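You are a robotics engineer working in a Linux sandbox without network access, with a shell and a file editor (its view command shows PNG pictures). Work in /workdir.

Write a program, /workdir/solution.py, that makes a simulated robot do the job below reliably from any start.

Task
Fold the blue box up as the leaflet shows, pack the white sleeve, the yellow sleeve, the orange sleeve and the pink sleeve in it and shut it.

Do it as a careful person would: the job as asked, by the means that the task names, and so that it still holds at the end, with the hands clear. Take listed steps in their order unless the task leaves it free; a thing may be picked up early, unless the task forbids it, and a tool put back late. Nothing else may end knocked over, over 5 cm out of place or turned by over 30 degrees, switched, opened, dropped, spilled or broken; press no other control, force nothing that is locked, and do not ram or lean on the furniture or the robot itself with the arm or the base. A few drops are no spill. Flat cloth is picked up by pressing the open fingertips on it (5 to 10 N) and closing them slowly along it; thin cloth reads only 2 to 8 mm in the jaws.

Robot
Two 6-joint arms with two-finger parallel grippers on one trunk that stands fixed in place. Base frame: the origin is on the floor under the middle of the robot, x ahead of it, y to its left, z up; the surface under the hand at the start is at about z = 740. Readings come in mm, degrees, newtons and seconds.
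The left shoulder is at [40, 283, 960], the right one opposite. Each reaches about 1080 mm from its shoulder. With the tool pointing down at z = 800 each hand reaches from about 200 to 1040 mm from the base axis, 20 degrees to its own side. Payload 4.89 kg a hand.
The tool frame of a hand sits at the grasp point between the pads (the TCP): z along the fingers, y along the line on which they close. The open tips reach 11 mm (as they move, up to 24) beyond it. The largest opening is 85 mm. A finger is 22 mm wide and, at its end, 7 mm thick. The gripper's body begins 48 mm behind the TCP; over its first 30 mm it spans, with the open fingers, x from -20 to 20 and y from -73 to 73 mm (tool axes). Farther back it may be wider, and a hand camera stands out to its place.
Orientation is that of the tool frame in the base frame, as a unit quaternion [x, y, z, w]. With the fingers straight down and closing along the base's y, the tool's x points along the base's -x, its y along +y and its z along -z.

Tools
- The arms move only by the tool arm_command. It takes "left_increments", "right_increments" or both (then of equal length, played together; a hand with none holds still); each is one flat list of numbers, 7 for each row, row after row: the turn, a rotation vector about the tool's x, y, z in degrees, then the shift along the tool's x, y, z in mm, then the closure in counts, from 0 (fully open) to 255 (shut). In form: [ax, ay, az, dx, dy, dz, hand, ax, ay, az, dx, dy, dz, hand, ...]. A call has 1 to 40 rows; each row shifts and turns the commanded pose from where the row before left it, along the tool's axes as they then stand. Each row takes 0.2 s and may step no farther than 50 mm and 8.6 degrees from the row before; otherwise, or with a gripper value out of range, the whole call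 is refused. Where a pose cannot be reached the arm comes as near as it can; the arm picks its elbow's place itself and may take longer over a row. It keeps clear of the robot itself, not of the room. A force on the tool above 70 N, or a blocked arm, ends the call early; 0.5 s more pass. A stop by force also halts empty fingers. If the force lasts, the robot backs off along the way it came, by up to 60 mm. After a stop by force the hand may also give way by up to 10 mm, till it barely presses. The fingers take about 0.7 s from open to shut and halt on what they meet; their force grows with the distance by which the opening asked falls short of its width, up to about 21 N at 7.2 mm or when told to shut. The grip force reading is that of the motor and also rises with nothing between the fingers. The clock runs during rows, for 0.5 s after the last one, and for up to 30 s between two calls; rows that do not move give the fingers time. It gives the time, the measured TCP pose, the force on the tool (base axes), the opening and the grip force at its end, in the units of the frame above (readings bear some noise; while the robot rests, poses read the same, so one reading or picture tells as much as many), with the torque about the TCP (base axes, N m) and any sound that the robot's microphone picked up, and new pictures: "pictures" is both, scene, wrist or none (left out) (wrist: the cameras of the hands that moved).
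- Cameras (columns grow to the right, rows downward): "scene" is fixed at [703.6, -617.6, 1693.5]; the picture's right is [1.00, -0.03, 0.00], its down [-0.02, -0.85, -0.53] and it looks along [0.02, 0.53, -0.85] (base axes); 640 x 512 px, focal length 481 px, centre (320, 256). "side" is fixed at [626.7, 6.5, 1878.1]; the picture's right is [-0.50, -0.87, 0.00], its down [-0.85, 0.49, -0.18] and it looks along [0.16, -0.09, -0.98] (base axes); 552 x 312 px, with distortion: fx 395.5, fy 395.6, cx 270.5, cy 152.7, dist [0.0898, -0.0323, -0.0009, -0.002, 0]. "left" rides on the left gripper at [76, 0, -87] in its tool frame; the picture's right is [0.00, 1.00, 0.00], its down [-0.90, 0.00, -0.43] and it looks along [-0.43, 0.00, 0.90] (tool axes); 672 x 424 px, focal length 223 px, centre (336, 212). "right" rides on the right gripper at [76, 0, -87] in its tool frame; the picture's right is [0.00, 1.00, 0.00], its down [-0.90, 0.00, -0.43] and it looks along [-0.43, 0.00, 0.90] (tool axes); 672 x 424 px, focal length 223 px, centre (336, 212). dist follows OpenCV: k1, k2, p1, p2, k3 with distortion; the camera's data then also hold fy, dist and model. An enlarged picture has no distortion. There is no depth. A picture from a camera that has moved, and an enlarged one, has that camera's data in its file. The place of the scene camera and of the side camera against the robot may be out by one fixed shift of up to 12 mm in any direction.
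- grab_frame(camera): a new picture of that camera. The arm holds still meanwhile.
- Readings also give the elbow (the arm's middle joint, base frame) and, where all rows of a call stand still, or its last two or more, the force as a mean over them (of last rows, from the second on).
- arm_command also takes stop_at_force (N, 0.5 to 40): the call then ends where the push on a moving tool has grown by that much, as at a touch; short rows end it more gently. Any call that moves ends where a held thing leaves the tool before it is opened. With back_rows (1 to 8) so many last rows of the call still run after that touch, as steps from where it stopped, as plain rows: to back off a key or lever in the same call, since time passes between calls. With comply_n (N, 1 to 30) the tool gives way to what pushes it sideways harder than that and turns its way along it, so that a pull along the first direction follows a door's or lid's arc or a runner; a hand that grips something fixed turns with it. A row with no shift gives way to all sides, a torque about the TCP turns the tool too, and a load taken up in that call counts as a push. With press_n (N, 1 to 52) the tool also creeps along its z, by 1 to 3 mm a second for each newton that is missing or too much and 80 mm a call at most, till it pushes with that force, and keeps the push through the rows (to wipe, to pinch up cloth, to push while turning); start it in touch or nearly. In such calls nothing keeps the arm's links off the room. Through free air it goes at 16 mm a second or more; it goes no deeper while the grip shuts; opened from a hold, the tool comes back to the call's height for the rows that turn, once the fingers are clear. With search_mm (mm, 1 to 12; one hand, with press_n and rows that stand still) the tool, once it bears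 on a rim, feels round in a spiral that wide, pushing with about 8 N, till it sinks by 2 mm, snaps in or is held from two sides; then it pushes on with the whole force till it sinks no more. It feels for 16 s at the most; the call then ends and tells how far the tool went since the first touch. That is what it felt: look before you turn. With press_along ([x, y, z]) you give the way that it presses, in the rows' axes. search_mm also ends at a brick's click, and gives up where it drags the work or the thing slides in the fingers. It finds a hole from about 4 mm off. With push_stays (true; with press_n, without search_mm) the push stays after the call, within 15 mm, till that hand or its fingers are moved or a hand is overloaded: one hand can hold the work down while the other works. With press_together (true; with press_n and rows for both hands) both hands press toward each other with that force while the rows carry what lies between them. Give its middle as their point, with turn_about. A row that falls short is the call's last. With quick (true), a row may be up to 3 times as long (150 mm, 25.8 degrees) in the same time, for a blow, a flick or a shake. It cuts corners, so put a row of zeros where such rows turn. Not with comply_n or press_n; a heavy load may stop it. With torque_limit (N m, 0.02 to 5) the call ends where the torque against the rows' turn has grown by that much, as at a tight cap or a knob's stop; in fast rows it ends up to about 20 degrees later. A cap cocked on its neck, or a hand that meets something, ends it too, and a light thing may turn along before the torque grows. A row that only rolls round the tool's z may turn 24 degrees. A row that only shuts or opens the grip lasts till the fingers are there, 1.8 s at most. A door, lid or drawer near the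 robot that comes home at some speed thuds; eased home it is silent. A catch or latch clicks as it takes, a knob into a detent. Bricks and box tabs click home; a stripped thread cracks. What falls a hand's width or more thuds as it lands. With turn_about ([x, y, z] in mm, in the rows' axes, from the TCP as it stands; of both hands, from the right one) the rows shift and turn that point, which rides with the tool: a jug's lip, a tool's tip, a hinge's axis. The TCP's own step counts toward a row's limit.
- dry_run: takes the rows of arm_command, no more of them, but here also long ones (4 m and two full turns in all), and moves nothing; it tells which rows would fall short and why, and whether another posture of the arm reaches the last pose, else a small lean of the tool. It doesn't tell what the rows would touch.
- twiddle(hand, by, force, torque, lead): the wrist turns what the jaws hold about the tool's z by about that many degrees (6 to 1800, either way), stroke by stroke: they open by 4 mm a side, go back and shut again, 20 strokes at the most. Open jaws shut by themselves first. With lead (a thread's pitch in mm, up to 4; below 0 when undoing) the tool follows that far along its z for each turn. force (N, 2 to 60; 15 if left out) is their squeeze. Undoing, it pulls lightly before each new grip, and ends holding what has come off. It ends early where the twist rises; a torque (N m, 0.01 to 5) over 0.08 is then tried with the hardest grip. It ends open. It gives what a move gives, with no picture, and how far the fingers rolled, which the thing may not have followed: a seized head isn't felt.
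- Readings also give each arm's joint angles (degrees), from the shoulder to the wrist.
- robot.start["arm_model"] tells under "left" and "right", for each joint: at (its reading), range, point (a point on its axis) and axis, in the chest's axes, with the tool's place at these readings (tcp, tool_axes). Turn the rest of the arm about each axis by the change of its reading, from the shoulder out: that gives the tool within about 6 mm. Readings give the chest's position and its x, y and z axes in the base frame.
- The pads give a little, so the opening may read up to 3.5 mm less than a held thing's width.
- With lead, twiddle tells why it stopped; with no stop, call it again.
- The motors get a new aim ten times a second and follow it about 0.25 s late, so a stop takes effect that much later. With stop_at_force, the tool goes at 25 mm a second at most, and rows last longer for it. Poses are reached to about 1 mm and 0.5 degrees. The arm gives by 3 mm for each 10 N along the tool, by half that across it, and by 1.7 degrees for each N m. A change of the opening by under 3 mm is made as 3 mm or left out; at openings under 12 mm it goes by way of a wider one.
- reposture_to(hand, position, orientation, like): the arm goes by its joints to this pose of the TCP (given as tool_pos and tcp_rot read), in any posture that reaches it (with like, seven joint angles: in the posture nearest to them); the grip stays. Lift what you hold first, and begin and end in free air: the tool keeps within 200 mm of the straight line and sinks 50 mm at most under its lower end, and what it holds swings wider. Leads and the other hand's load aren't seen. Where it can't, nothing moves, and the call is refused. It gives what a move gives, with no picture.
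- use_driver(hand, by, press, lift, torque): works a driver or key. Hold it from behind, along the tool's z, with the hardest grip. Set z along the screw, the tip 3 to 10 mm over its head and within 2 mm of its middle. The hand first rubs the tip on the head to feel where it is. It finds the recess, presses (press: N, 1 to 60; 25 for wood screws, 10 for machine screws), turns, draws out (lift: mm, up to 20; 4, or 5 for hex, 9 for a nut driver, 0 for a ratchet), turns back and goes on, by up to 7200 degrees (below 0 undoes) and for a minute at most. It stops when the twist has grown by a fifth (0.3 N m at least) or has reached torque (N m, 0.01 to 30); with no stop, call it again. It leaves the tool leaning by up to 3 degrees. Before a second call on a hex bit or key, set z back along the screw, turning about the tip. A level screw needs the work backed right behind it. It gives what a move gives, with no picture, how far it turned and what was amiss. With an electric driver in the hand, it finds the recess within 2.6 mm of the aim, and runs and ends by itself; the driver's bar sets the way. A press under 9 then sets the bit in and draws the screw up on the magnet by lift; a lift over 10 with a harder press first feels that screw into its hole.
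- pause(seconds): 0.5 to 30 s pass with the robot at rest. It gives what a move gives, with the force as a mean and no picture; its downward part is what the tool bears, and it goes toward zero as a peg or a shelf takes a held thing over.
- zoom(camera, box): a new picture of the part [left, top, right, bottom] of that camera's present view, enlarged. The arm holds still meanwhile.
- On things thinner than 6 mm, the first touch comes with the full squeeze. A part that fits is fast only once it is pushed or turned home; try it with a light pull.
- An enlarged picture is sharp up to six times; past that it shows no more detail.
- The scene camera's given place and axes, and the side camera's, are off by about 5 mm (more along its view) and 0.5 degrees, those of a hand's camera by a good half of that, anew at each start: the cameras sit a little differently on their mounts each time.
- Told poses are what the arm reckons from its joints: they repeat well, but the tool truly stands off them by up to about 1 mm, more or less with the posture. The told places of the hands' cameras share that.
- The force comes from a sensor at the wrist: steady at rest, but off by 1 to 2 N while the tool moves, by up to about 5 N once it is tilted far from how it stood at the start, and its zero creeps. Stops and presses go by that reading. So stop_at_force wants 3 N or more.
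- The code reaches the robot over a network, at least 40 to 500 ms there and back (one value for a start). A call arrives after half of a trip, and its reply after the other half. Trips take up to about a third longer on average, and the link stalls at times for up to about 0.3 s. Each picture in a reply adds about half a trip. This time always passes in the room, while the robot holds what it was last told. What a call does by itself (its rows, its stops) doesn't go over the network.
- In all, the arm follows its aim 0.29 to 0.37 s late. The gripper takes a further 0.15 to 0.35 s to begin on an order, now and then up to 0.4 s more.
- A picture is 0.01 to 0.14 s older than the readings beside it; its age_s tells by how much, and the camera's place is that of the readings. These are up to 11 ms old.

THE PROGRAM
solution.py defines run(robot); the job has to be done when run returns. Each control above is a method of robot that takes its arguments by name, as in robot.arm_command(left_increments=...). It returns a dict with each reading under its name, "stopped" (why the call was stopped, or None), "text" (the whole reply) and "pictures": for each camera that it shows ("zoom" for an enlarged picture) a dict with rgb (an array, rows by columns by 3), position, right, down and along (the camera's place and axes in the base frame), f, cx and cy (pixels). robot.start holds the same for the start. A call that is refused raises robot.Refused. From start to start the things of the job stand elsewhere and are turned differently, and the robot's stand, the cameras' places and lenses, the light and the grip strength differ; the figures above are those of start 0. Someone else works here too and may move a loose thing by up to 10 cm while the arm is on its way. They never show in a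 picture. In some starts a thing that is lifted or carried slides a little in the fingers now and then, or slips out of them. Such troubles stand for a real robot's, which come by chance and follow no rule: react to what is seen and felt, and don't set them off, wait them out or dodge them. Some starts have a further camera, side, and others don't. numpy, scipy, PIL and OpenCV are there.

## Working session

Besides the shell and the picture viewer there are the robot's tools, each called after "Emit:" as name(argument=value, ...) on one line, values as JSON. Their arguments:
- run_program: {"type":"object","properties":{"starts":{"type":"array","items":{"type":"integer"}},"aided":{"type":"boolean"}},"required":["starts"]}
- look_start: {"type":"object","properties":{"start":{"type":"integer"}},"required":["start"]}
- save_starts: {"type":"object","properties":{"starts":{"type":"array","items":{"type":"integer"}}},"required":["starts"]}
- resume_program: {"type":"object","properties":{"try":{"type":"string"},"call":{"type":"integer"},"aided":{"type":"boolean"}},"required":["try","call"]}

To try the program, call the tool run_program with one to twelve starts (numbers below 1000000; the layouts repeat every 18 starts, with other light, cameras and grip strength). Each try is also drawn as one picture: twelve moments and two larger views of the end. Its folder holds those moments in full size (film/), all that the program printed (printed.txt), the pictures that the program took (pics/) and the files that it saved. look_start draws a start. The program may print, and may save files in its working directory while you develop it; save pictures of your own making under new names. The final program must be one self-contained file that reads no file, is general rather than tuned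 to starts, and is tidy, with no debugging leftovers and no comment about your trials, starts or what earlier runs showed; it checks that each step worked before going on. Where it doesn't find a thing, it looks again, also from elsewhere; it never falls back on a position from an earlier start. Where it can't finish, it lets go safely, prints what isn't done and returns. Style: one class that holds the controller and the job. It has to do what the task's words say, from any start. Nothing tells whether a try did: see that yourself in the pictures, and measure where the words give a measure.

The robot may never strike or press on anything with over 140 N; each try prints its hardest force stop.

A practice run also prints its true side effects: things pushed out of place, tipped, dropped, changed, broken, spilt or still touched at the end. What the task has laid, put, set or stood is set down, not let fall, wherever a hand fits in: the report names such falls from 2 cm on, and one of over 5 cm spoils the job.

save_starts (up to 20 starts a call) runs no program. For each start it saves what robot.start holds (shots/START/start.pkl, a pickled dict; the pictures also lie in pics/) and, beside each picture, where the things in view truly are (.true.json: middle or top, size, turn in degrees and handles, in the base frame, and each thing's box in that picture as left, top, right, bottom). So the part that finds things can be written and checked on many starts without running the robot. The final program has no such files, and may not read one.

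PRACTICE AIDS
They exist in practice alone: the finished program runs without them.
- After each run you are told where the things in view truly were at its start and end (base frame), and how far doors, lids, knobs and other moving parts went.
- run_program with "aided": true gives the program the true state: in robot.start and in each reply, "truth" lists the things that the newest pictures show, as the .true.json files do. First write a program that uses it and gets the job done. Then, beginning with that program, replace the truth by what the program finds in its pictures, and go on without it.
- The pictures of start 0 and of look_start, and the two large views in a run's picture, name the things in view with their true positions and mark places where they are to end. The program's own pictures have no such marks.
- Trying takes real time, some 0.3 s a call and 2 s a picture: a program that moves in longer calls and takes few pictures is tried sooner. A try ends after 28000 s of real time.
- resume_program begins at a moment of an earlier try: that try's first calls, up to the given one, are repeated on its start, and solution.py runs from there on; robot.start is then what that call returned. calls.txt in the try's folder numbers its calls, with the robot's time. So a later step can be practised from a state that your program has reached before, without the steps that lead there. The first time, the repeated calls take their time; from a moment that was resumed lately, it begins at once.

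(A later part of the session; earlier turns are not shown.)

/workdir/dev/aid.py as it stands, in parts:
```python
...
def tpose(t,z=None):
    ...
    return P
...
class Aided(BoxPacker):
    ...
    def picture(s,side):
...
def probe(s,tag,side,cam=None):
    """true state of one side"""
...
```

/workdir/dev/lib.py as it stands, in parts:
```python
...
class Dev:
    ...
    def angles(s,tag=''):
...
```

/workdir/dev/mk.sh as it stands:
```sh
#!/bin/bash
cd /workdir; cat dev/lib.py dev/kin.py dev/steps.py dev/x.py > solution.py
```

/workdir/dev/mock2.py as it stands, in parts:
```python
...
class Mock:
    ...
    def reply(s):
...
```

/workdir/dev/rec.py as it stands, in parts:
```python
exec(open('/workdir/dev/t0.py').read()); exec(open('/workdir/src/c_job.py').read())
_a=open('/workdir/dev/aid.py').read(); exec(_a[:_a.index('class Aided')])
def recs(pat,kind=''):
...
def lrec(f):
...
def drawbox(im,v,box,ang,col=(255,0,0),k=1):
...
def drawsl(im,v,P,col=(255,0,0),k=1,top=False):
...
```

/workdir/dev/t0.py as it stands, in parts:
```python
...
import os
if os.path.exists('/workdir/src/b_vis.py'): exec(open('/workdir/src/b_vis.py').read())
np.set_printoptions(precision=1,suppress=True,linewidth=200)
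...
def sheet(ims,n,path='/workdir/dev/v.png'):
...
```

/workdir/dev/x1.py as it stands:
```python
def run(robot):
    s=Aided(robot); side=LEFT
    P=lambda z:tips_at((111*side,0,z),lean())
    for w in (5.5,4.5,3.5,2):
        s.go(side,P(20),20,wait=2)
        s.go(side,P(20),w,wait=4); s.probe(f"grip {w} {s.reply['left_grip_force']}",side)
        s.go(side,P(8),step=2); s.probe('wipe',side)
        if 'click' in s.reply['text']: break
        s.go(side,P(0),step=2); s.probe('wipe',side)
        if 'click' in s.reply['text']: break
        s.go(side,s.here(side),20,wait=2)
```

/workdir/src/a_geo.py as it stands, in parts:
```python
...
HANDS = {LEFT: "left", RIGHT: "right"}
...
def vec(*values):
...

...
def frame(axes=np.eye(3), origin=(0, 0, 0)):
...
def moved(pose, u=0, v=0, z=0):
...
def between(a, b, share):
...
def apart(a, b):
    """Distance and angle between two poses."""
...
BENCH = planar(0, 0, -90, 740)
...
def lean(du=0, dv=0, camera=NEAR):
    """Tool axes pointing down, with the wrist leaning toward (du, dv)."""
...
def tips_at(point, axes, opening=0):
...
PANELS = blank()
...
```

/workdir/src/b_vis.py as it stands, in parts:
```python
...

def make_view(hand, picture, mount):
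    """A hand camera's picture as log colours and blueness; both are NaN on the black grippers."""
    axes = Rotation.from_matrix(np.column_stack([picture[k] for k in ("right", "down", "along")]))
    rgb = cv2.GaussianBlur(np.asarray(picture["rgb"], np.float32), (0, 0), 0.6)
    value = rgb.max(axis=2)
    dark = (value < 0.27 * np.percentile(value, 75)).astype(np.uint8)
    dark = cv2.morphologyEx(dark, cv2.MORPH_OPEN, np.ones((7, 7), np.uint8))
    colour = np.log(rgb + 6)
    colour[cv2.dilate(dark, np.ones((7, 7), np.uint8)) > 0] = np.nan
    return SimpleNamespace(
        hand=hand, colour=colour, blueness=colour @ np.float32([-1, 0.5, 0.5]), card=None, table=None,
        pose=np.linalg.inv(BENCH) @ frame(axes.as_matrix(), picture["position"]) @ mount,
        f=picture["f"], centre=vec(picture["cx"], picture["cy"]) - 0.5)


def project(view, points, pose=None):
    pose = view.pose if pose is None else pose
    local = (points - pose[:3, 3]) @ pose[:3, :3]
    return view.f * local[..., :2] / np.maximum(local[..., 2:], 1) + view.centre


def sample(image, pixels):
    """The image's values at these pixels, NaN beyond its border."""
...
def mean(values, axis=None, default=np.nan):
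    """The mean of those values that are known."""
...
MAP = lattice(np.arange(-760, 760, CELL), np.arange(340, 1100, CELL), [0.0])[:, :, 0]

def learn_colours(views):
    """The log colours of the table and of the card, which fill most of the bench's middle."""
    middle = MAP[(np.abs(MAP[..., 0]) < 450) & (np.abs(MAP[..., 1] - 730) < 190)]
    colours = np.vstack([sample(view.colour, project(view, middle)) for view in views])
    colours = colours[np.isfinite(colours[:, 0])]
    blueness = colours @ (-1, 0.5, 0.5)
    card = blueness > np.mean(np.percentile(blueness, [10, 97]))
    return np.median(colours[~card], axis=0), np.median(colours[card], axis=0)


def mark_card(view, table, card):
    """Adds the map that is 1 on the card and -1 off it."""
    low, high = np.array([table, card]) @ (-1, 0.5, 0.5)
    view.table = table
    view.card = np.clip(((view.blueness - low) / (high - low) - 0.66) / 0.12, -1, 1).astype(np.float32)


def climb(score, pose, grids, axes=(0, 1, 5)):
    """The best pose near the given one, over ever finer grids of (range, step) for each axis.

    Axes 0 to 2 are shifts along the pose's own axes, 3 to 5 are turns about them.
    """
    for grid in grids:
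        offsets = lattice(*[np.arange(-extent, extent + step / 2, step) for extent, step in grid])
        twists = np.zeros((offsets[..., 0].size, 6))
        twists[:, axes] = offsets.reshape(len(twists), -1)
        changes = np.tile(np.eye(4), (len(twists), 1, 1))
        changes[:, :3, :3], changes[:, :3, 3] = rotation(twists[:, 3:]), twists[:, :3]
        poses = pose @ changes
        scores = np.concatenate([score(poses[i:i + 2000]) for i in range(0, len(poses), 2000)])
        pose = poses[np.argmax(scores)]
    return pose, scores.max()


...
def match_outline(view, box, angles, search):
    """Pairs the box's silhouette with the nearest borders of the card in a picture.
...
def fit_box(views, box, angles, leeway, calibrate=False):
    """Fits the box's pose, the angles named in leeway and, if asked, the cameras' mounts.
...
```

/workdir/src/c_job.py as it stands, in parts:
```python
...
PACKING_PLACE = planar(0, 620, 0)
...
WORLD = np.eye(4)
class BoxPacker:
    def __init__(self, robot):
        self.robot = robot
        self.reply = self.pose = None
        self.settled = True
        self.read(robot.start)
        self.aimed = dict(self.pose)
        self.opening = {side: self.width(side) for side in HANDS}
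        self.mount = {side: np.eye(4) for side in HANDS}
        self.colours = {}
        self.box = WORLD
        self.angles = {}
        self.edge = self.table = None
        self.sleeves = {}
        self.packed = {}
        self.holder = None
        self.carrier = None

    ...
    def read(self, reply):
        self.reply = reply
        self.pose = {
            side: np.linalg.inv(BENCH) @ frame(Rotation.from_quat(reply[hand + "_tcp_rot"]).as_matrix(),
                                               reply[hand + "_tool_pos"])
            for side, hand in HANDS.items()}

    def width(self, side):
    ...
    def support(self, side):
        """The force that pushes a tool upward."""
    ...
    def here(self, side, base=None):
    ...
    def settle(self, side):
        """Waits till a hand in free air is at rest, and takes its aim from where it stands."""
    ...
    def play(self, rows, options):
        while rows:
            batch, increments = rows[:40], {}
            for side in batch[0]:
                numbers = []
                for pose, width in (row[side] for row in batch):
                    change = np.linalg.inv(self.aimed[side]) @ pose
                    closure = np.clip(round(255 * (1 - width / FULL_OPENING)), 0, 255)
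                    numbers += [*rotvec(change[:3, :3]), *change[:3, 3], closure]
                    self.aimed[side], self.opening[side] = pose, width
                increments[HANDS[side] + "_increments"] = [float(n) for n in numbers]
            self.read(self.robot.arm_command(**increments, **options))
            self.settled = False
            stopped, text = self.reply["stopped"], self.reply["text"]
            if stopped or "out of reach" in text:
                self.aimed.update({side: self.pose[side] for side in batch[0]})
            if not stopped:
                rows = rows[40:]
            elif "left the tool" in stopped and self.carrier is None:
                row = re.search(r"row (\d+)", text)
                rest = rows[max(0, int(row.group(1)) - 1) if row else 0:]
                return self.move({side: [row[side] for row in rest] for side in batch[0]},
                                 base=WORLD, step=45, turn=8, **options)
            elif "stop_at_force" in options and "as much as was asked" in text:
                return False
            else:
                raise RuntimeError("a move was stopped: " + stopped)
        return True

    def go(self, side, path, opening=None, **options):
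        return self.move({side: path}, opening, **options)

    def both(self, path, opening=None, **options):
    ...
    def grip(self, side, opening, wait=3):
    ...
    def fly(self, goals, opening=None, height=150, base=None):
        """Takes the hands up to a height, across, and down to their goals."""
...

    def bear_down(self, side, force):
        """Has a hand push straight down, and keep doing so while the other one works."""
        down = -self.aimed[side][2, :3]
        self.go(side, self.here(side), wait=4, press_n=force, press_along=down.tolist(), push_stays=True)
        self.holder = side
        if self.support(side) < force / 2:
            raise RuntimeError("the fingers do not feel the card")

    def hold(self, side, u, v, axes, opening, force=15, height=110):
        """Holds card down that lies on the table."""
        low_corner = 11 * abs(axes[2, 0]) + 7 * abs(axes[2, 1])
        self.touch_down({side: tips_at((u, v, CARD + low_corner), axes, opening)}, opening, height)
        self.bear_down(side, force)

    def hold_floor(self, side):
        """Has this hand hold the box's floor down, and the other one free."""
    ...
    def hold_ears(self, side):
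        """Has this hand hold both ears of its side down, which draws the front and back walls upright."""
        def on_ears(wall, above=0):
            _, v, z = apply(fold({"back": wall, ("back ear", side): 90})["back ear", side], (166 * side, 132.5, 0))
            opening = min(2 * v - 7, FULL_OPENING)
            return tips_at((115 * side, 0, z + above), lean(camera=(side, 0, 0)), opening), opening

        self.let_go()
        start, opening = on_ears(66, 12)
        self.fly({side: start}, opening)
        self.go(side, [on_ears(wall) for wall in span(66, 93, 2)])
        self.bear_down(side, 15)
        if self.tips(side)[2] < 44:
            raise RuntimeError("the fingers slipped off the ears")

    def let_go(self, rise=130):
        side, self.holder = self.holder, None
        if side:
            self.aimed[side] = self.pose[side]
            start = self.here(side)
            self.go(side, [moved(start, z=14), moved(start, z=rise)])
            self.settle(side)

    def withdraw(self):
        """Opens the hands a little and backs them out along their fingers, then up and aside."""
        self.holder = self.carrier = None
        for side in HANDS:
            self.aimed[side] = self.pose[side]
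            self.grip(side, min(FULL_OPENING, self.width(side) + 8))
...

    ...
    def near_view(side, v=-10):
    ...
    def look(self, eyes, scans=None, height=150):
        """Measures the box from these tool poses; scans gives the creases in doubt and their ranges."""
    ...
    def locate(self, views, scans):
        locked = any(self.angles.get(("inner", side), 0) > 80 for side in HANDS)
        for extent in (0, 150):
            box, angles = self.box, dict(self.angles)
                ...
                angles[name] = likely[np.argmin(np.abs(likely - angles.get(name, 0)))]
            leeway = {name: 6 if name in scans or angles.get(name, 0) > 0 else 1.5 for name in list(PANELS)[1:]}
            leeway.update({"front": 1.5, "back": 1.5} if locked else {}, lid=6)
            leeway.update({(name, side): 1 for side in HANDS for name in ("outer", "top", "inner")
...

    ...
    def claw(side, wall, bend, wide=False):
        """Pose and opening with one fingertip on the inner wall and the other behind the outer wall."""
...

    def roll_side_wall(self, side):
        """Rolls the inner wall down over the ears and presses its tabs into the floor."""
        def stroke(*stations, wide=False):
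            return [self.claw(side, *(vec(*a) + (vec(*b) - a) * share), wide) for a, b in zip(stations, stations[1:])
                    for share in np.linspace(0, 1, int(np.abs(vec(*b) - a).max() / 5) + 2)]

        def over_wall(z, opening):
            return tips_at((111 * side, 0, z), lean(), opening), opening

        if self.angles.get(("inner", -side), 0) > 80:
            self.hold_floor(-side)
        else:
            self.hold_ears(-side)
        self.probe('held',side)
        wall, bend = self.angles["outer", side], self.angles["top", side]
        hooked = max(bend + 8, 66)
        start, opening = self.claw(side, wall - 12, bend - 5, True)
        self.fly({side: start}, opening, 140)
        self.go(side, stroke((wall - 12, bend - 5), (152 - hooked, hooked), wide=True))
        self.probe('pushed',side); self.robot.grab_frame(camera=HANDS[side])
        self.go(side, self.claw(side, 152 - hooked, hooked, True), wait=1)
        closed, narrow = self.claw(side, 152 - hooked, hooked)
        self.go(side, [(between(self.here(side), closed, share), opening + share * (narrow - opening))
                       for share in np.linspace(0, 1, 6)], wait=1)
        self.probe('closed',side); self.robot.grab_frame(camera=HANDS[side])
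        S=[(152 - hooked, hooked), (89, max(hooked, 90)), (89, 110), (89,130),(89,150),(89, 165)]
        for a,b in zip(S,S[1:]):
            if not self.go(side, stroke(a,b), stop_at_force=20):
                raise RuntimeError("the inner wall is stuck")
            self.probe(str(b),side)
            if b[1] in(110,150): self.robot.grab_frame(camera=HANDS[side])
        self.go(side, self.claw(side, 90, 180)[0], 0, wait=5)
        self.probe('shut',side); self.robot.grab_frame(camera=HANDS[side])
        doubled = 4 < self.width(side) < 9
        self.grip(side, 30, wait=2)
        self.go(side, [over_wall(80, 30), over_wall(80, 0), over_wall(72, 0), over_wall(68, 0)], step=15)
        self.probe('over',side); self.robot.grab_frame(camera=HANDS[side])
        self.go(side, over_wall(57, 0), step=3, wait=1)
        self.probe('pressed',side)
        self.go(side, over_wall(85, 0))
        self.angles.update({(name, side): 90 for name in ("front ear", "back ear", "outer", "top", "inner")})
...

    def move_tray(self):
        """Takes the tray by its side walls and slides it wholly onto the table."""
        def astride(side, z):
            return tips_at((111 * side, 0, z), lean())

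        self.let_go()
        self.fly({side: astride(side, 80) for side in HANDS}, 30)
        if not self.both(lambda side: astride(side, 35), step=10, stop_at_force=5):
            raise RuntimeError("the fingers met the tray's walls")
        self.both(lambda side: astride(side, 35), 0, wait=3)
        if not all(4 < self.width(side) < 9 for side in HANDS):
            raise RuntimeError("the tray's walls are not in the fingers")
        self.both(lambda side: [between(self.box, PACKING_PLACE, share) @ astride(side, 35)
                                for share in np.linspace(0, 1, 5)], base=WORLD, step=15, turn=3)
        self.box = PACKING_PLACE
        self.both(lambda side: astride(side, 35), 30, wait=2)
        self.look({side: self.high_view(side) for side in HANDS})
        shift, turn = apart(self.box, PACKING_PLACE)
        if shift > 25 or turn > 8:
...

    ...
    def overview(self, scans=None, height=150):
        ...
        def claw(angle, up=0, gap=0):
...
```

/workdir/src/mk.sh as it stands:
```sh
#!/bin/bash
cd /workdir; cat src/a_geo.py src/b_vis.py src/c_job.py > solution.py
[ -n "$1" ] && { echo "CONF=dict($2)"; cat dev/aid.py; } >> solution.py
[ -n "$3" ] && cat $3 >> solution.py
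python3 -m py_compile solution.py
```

Emit:
resume_program(try="040_start3", call=169, aided=true)

```text
start 3: the program ran to its end; ended at 417 s after 31 calls; force stops 0; side effects: dozen box right back ear is still touched; dozen box left side is still touched; dozen box left inner is still touched; dozen box right front ear is still touched; picture: runs/043_start3/film.png
truly, at the start (base frame, mm): blue box middle [682.0, -28.0, 741.0], turned -140.0 degrees; white sleeve middle [601.0, 242.0, 762.0], turned 55.0 degrees; blue box inside top [685.0, -31.0, 742.0], turned -140.0 degrees; yellow sleeve middle [661.0, 439.0, 762.0], turned 72.0 degrees; orange sleeve middle [590.0, -322.0, 762.0], turned -10.0 degrees; pink sleeve middle [627.0, -528.0, 762.0], turned -110.0 degrees; blue box right back ear middle [639.0, -205.0, 741.0], turned to 0.0 degrees (shut 90.0, open 0.0); blue box right lid wing middle [726.0, -281.0, 741.0], turned to 0.0 degrees (shut 90.0, open 0.0); blue box right inner wall middle [521.0, -164.0, 741.0], turned to 0.0 degrees (shut 90.0, open 0.0); blue box right wall top middle [546.0, -142.0, 741.0], turned to 0.0 degrees (shut 90.0, open 0.0); blue box right outer wall middle [571.0, -121.0, 741.0], turned to 0.0 degrees (shut 90.0, open 0.0); blue box left front ear middle [724.0, 149.0, 741.0], turned to -0.0 degrees (shut 90.0, open 0.0); blue box back wall middle [753.0, -112.0, 741.0], turned to -0.0 degrees (shut 90.0, open 0.0); blue box front wall middle [612.0, 56.0, 741.0], turned to 0.0 degrees (shut 90.0, open 0.0); blue box lid middle [822.0, -195.0, 741.0], turned to 0.0 degrees (shut 90.0, open 0.0); blue box right front ear middle [500.0, -40.0, 741.0], turned to -0.0 degrees (shut 90.0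, open 0.0)
truly, at the end (base frame, mm): blue box middle [530.0, 1.0, 741.0], turned -88.0 degrees; white sleeve middle [769.0, 316.0, 762.0], turned -30.0 degrees; blue box inside top [534.0, 1.0, 742.0], turned -88.0 degrees; yellow sleeve middle [661.0, 439.0, 762.0], turned 72.0 degrees; orange sleeve middle [704.0, -403.0, 762.0], turned -30.0 degrees; pink sleeve middle [627.0, -528.0, 762.0], turned -110.0 degrees; blue box left inner wall middle [527.0, 109.0, 773.0], turned to 92.7 degrees (shut 90.0, open 0.0); blue box left outer wall middle [527.0, 114.0, 772.0], turned to 90.0 degrees (shut 90.0, open 0.0); blue box left wall top middle [527.0, 111.0, 803.0], turned to 87.8 degrees (shut 90.0, open 0.0); blue box left front ear middle [485.0, 110.0, 770.0], turned to 89.7 degrees (shut 90.0, open 0.0); blue box left back ear middle [569.0, 113.0, 770.0], turned to 89.7 degrees (shut 90.0, open 0.0); blue box right front ear middle [491.0, -114.0, 770.0], turned to 85.9 degrees (shut 90.0, open 0.0); blue box right back ear middle [576.0, -112.0, 770.0], turned to 85.1 degrees (shut 90.0, open 0.0); blue box right outer wall middle [534.0, -144.0, 741.0], turned to 0.0 degrees (shut 90.0, open 0.0); blue box right wall top middle [535.0, -177.0, 741.0], turned to 0.6 degrees (shut 90.0, open 0.0); blue box right lid wing middle [600.0, -126.0, 884.0], turned to 0.1 degrees (shut 90.0, open 0.0)
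truly, parts that move: blue box right back ear turns from 90 (shut) to 0 (open) degrees: 0 at the start, 0 to 85.1 on the way, 85.1 at the end; blue box right lid wing turns from 90 (shut) to 0 (open) degrees: 0 at the start, 0 to 1.3 on the way, 0.1 at the end; blue box right inner wall turns from 90 (shut) to 0 (open) degrees: 0 at the start, 0 to 0 on the way, -0 at the end; blue box right wall top turns from 90 (shut) to 0 (open) degrees: 0 at the start, 0 to 0.7 on the way, 0.6 at the end; blue box right outer wall turns from 90 (shut) to 0 (open) degrees: 0 at the start, 0 to 2 on the way, 0 at the end; blue box left front ear turns from 90 (shut) to 0 (open) degrees: -0 at the start, -0 to 89.8 on the way, 89.7 at the end; blue box back wall turns from 90 (shut) to 0 (open) degrees: -0 at the start, -0 to 89 on the way, 89 at the end; blue box front wall turns from 90 (shut) to 0 (open) degrees: 0 at the start, 0 to 91.3 on the way, 91.3 at the end
  [384] grip 5.5 9.6 inn 107 out 90 top 72 feL 90 beL 90 | d [-3.   1.4 -0.3] tip [-110.5   -1.3   18.8] w 7.0 F [-4. -0. -0.] H [ 0.  0. 15.]
  [386] wipe inn 105 out 90 top 76 feL 90 beL 90 | d [-2.3  1.4 -0.3] tip [-111.6   -1.    11.4] w 6.3 F [-6. -2. 10.] H [-1.  0. 16.]
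  [388] wipe out 90 inn 103 top 77 feL 90 beL 90 | d [-2.3  1.4 -0.3] tip [-111.1   -0.5    3.8] w 6.3 F [-6.  0. 11.] H [-0.  0. 15.]
  [394] grip 4.5 8.3 inn 102 out 90 top 78 feL 90 beL 90 | d [-1.6  1.4 -0.3] tip [-111.3   -2.1   19.4] w 6.3 F [-3. -1. -1.] H [ 1.  0. 15.]
  [396] wipe inn 101 out 90 top 80 feL 90 beL 90 | d [-1.3  1.4 -0.3] tip [-111.4   -1.    12.5] w 6.3 F [-4. -1. 14.] H [ 1.  0. 14.]
  [397] wipe out 90 inn 100 top 81 feL 90 beL 90 | d [-1.3  1.4 -0.3] tip [-111.3   -0.6    4.7] w 6.3 F [-4. -0. 13.] H [ 1.  0. 14.]
  [403] grip 3.5 14.0 inn 99 out 90 top 82 feL 90 beL 90 | d [-1.3  1.4 -0.3] tip [-111.1   -1.9   19.4] w 6.3 F [-2. -1. -1.] H [ 0. -0. 14.]
  [405] wipe inn 98 out 90 top 82 feL 90 beL 90 | d [-1.3  1.4 -0.3] tip [-111.    -1.4   16. ] w 6.3 F [-5. -4. 21.] H [ 0. -1. 15.]
  [407] wipe inn 97 out 90 top 84 feL 90 beL 90 | d [-1.3  1.4 -0.3] tip [-111.    -0.3    8.4] w 6.3 F [-6. -3. 22.] H [ 1. -1. 15.]
  [413] grip 2 21.3 inn 96 out 90 top 84 feL 90 beL 90 | d [-1.   1.4 -0.3] tip [-111.2   -2.2   19.2] w 6.3 F [-3. -0. -1.] H [ 0.  0. 15.]
  [415] wipe inn 95 out 90 top 86 feL 90 beL 90 | d [-1.   1.4 -0.3] tip [-111.2   -2.    18.9] w 6.3 F [-4. -7. 29.] H [ 0.  1. 14.]
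  [417] ! heard: click, click
  [417] wipe inn 93 out 90 top 88 feL 90 beL 90 | d [-1.   1.4 -0.3] tip [-111.2   -0.6   11.9] w 6.3 F [-5. -5. 32.] H [ 0.  1. 14.]
```

```bash
cd /workdir && python3 - <<'E'
p='src/c_job.py'; s=open(p).read()
old=s[s.index('    def bear_down'):s.index('    def hold(self')]
new='''    def bear_down(self, side, force):
        """Has a hand push straight down, and keep doing so while the other one works."""
        down = -self.aimed[side][2, :3]
        self.go(side, self.here(side), wait=4, press_n=force, press_along=down.tolist(), push_stays=True)
        if self.support(side) < force / 2:
            raise RuntimeError("the fingers do not feel the card")

    def lift_off(self, side, rise):
        self.aimed[side] = self.pose[side]
        start = self.here(side)
        self.go(side, [moved(start, z=14), moved(start, z=rise)])
        self.settle(side)

'''
s=s.replace(old,new)
s=s.replace('''        self.bear_down(side, force)
''','''        self.bear_down(side, force)
        self.holder = side
''')
s=s.replace('''            raise RuntimeError("the fingers slipped off the ears")
''','''            raise RuntimeError("the fingers slipped off the ears")
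        self.holder = side
        self.angles.update(front=90, back=90)
''')
old=s[s.index('    def let_go('):s.index('    def withdraw')]
new='''    def let_go(self, rise=130):
        if self.holder:
            self.lift_off(self.holder, rise)
            self.holder = None

'''
s=s.replace(old,new)
s=s.replace('''        self.reply = reply
        self.pose = {''','''        self.reply = reply
        self.clicks += sum(sounds.count("click") for sounds in re.findall("heard:.*", reply["text"]))
        self.pose = {''')
s=s.replace('''        self.settled = True
        self.read(robot.start)''','''        self.settled = True
        self.clicks = 0
        self.read(robot.start)''')
old=s[s.index('    def roll_side_wall'):s.index('    def move_tray')]
new='''    def roll_side_wall(self, side):
        """Rolls the inner wall down over the ears, which the front and back walls must keep low."""
        outer, top, inner = (("outer", side), ("top", side), ("inner", side))

        def stroke(*stations, wide=False):
            return [self.claw(side, *(vec(*a) + (vec(*b) - a) * share), wide) for a, b in zip(stations, stations[1:])
                    for share in np.linspace(0, 1, int(np.abs(vec(*b) - a).max() / 5) + 2)]

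        if self.locked:
            self.hold_floor(-side)
        else:
            self.hold_ears(-side)
        self.look({side: self.near_view(side)}, {outer: (20, 90)})
        wall, bend = self.angles[outer], self.angles[top]
        if wall < 80:
            hooked = max(bend + 8, 66)
            hook = 152 - hooked, hooked
            start, wide = self.claw(side, wall - 12, bend - 5, True)
            self.fly({side: start}, wide, 140)
            self.go(side, stroke((wall - 12, bend - 5), hook, wide=True), wait=1)
            end, narrow = self.claw(side, *hook)
            self.go(side, [(between(self.here(side), end, share), wide + share * (narrow - wide))
                           for share in np.linspace(0, 1, 6)], wait=1)
            self.angles.update({outer: 51, top: 95})
            if not self.go(side, stroke(hook, (89, max(hooked, 90)), (89, 165)), stop_at_force=20):
                raise RuntimeError("the inner wall is stuck")
        else:
            self.fly({side: self.on_wall(side, 22)}, 30)
        self.angles.update({outer: 90, top: 90, inner: 90})
        self.seat_tabs(side)
        self.angles.update({("front ear", side): 90, ("back ear", side): 90}, front=88, back=88)
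        self.locked = True

    @staticmethod
    def on_wall(side, z):
        return tips_at((111 * side, 0, z), lean())

    def seat_tabs(self, side):
        """Wipes the inner wall down till its tabs find their slots, and presses till they click."""
        clicks = self.clicks
        for opening in (4.5, 3.5, 2.5):
            self.go(side, self.on_wall(side, 24), 20, wait=2)
            self.grip(side, opening, wait=4)
            if not 4 < self.width(side) < 9:
                raise RuntimeError("the inner wall does not close on the outer one")
            self.go(side, self.on_wall(side, 1), step=2)
            self.go(side, self.on_wall(side, 8), 24, wait=2)
            self.go(side, self.on_wall(side, 80))
            if self.clicks == clicks:
                self.grip(side, 0)
                self.go(side, self.on_wall(side, 62), step=4)
                self.bear_down(side, 24)
                self.lift_off(side, 26)
            if self.clicks > clicks:
                return
            self.go(side, self.on_wall(side, 80), 24, wait=2)
        raise RuntimeError("the tabs do not click home")

'''
s=s.replace(old,new)
old=s[s.index('    def move_tray'):s.index('        shift, turn = apart(self.box, PACKING_PLACE)')]
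new='''    def move_tray(self):
        """Takes the tray by its side walls and slides it wholly onto the table."""
        self.let_go()
        self.look({side: self.near_view(side) for side in HANDS})
        self.fly({side: self.on_wall(side, 80) for side in HANDS}, 30)
        if not self.both(lambda side: self.on_wall(side, 35), step=10, stop_at_force=5):
            raise RuntimeError("the fingers met the tray's walls")
        self.both(lambda side: self.on_wall(side, 35), 0, wait=3)
        if not all(4 < self.width(side) < 9 for side in HANDS):
            raise RuntimeError("the tray's walls are not in the fingers")
        self.both(lambda side: [between(self.box, PACKING_PLACE, share) @ self.on_wall(side, 35)
                                for share in np.linspace(0, 1, 5)], base=WORLD, step=15, turn=3)
        self.box = PACKING_PLACE
        self.both(lambda side: self.on_wall(side, 35), 30, wait=2)
        self.overview()
'''
s=s.replace(old,new)
s=s.replace('''        locked = any(self.angles.get(("inner", side), 0) > 80 for side in HANDS)
''','').replace('if locked else','if self.locked else')
s=s.replace('''        self.angles = {}
''','''        self.angles = {}
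        self.locked = False
''')
open(p,'w').write(s)
E
cat > /tmp/a.py <<'E'
exec(open('dev/rec.py').read())
ims=[]
for f in ['runs/038_start103/rec_09_019_locate.pkl','runs/038_start14/rec_11_019_locate.pkl']:
    R=lrec(f); V=R['V']; J=BoxPacker.__new__(BoxPacker); J.box=R['box']; J.angles=R['angles']
    box,ang,_,share=fit_box(V,J.box,J.angles,{'lid':6,'back':1.5,'front':1.5}); print(share)
    v=V[0]; im=drawbox(v.rgb.copy(),v,box,ang); m,n=match_outline(v,box,ang,3); print(n)
    for k,(p,px,o) in m.items():
        for q in px: cv2.circle(im,tuple(int(x) for x in q),2,(0,255,0),-1)
    ims+=[im,np.dstack([np.nan_to_num(v.card*127+128,nan=60).astype(np.uint8)]*3)]
cv2.imwrite('dev/v.png',np.vstack([np.hstack(ims[:2]),np.hstack(ims[2:])])[...,::-1])
E
python3 /tmp/a.py
```

```text
0.175
9
0.8035714285714286
162
```

View /workdir/dev/v.png

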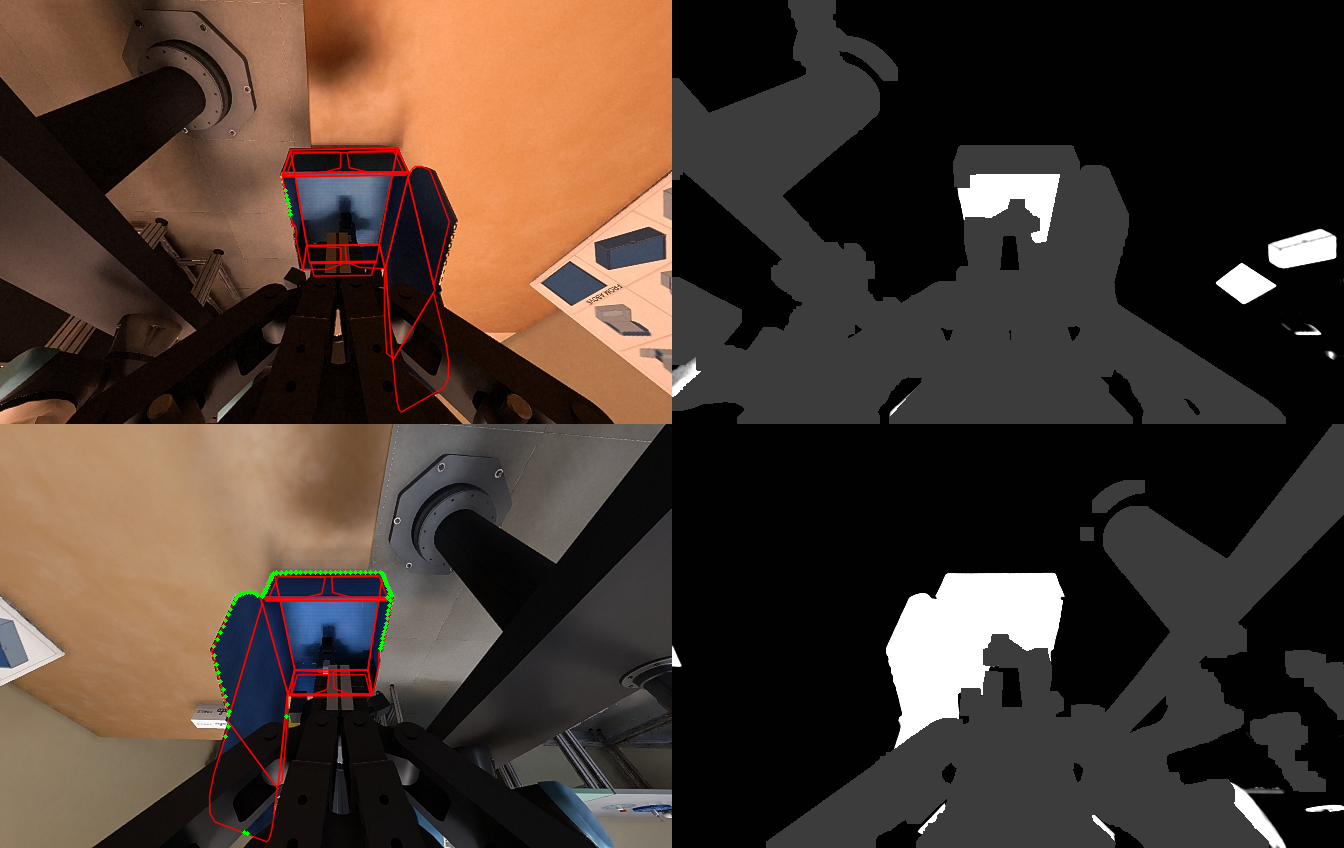

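```bash
cd /workdir && python3 - <<'E'
p='src/b_vis.py'; s=open(p).read()
old=s[s.index('def make_view'):s.index('def project')]
new='''def make_view(hand, picture, mount):
    """A hand camera's picture as log colours and blueness, with the camera's pose."""
    axes = Rotation.from_matrix(np.column_stack([picture[k] for k in ("right", "down", "along")]))
    rgb = cv2.GaussianBlur(np.asarray(picture["rgb"], np.float32), (0, 0), 0.6)
    colour, value = np.log(rgb + 6), rgb.max(axis=2)
    return SimpleNamespace(
        hand=hand, colour=colour, blueness=colour @ BLUE, dark=value < 0.27 * np.percentile(value, 75),
        pose=np.linalg.inv(BENCH) @ frame(axes.as_matrix(), picture["position"]) @ mount,
        f=picture["f"], centre=vec(picture["cx"], picture["cy"]) - 0.5, card=None, table=None)


'''
s=s.replace(old,"BLUE = np.float32([-1, 0.5, 0.5])\n\n\n"+new)
old=s[s.index('def learn_colours'):s.index('def climb')]
new='''def learn_colours(views):
    """The log colours of the table and of the card, which fill most of the bench's middle."""
    middle = MAP[(np.abs(MAP[..., 0]) < 450) & (np.abs(MAP[..., 1] - 730) < 190)]
    colours = np.vstack([sample(np.where(view.dark[..., None], np.float32("nan"), view.colour), project(view, middle))
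                         for view in views])
    colours = colours[np.isfinite(colours[:, 0])]
    card = colours @ BLUE > np.mean(np.percentile(colours @ BLUE, [10, 97]))
    return np.median(colours[~card], axis=0), np.median(colours[card], axis=0)


def mark_card(view, table, card):
    """Adds the map that is 1 on the card and -1 off it. All maps become NaN on the black grippers."""
    low, high = table @ BLUE, card @ BLUE
    share = np.float32((view.blueness - low) / (high - low))
    view.table, view.card = table, np.clip((share - 0.66) / 0.12, -1, 1)
    black = np.uint8(view.dark & (cv2.blur(share, (5, 5)) < 0.72))
    black = cv2.dilate(cv2.erode(black, np.ones((7, 7), np.uint8)), np.ones((13, 13), np.uint8)) > 0
    for image in (view.colour, view.blueness, view.card):
        image[black] = np.nan


'''
s=s.replace(old,new)
open(p,'w').write(s)
E
python3 /tmp/a.py; cat dev/t0.py
```

```text
0.9391304347826087
117
0.7912087912087912
182
import sys,pickle,json,glob
exec(open('/workdir/src/a_geo.py').read()); 
import os
if os.path.exists('/workdir/src/b_vis.py'): exec(open('/workdir/src/b_vis.py').read())
np.set_printoptions(precision=1,suppress=True,linewidth=200)
from PIL import Image
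STARTS=sorted(int(p.split('/')[-1]) for p in glob.glob('/workdir/shots/*'))
def load(s):
    st=pickle.load(open(f'/workdir/shots/{s}/start.pkl','rb')); T={}
    for f in glob.glob(f'/workdir/shots/{s}/pics/*.true.json'):
        for t in json.load(open(f))['things']: T[t['name']]=t
    return st,T
def tpose(t,z=None):
    P=np.linalg.inv(BENCH)@planar(*t['centre'][:2],t['yaw'],t['centre'][2])
    if z is not None: P[2,3]=z
    return P
def sheet(ims,n,path='/workdir/dev/v.png'):
    h,w=ims[0].shape[:2]; W=np.zeros((h*((len(ims)+n-1)//n),w*n,3),np.uint8)
    for i,m in enumerate(ims): W[(i//n)*h:(i//n)*h+m.shape[0],(i%n)*w:(i%n)*w+m.shape[1]]=m if m.ndim==3 else m[...,None]
    Image.fromarray(W).save(path)
```

View /workdir/dev/v.png

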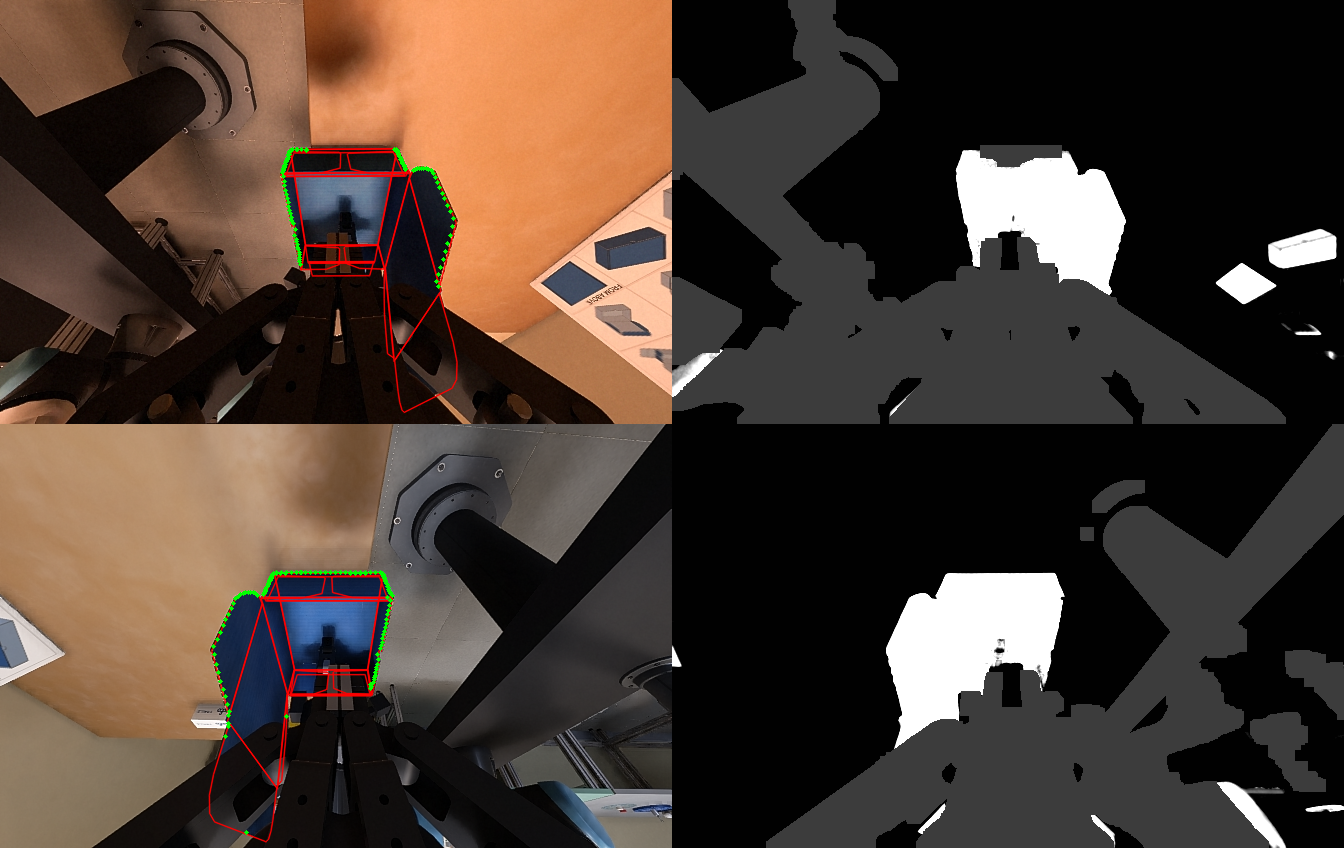

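```bash
cd /workdir && python3 - <<'E'
p='src/c_job.py'; s=open(p).read()
old=s[s.index('            leeway = {name: 6 if'):s.index('                return True\n        return False\n\n    def expect')]
new='''            loose = {"lid", *scans, *(name for name in ("front", "back") if name in angles and not self.locked)}
            box, angles, _, share = fit_box(views, box, angles,
                                            {name: 6 if name in loose else 1.5 for name in list(PANELS)[1:]})
            if share > 0.6:
                self.box = box
                self.angles.update({name: angles[name] for name in loose})
'''
s=s.replace(old,new)
open(p,'w').write(s)
E
src/mk.sh aid ""; python3 dev/mock2.py 5, 9,12 2>&1 | tail -20
cat > /tmp/a.py <<'E'
exec(open('dev/rec.py').read())
ims=[]
for f in recs('038,037,036','grip')[:6]:
    R=lrec(f); v=R['V'][0]; t=R['T'].get(R['name']+' sleeve'); im=v.rgb.copy()
    if t: drawsl(im,v,tpose(t),(0,255,0))
    ims.append(im[:,112:560])
sheet(ims,3)
E
python3 /tmp/a.py
```

```text
START 5 430
   park pink [366. 578.] -> [388. 598.] 120 room [40.1]
   park orange [235. 558.] -> [308. 750.] 60 room [36.]
  ? 3 start_back_crease: self.go(RIGHT, [moved(under_front(0), z=-6)] + [ {r w2 trunk: 103}
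  ? 3 start_back_crease: self.go(RIGHT, [under_front(a, max(0, 36 - a) *  {r w2 trunk: 109}
Traceback (most recent call last):
  File "/workdir/dev/mock2.py", line 91, in <module>
    st[1](*st[2:])
    ~~~~~^^^^^^^^^
  File "SRC", line 958, in start_back_crease
  File "SRC", line 718, in let_go
  File "SRC", line 683, in lift_off
  File "SRC", line 589, in settle
AttributeError: 'Mock' object has no attribute 'pause'
```

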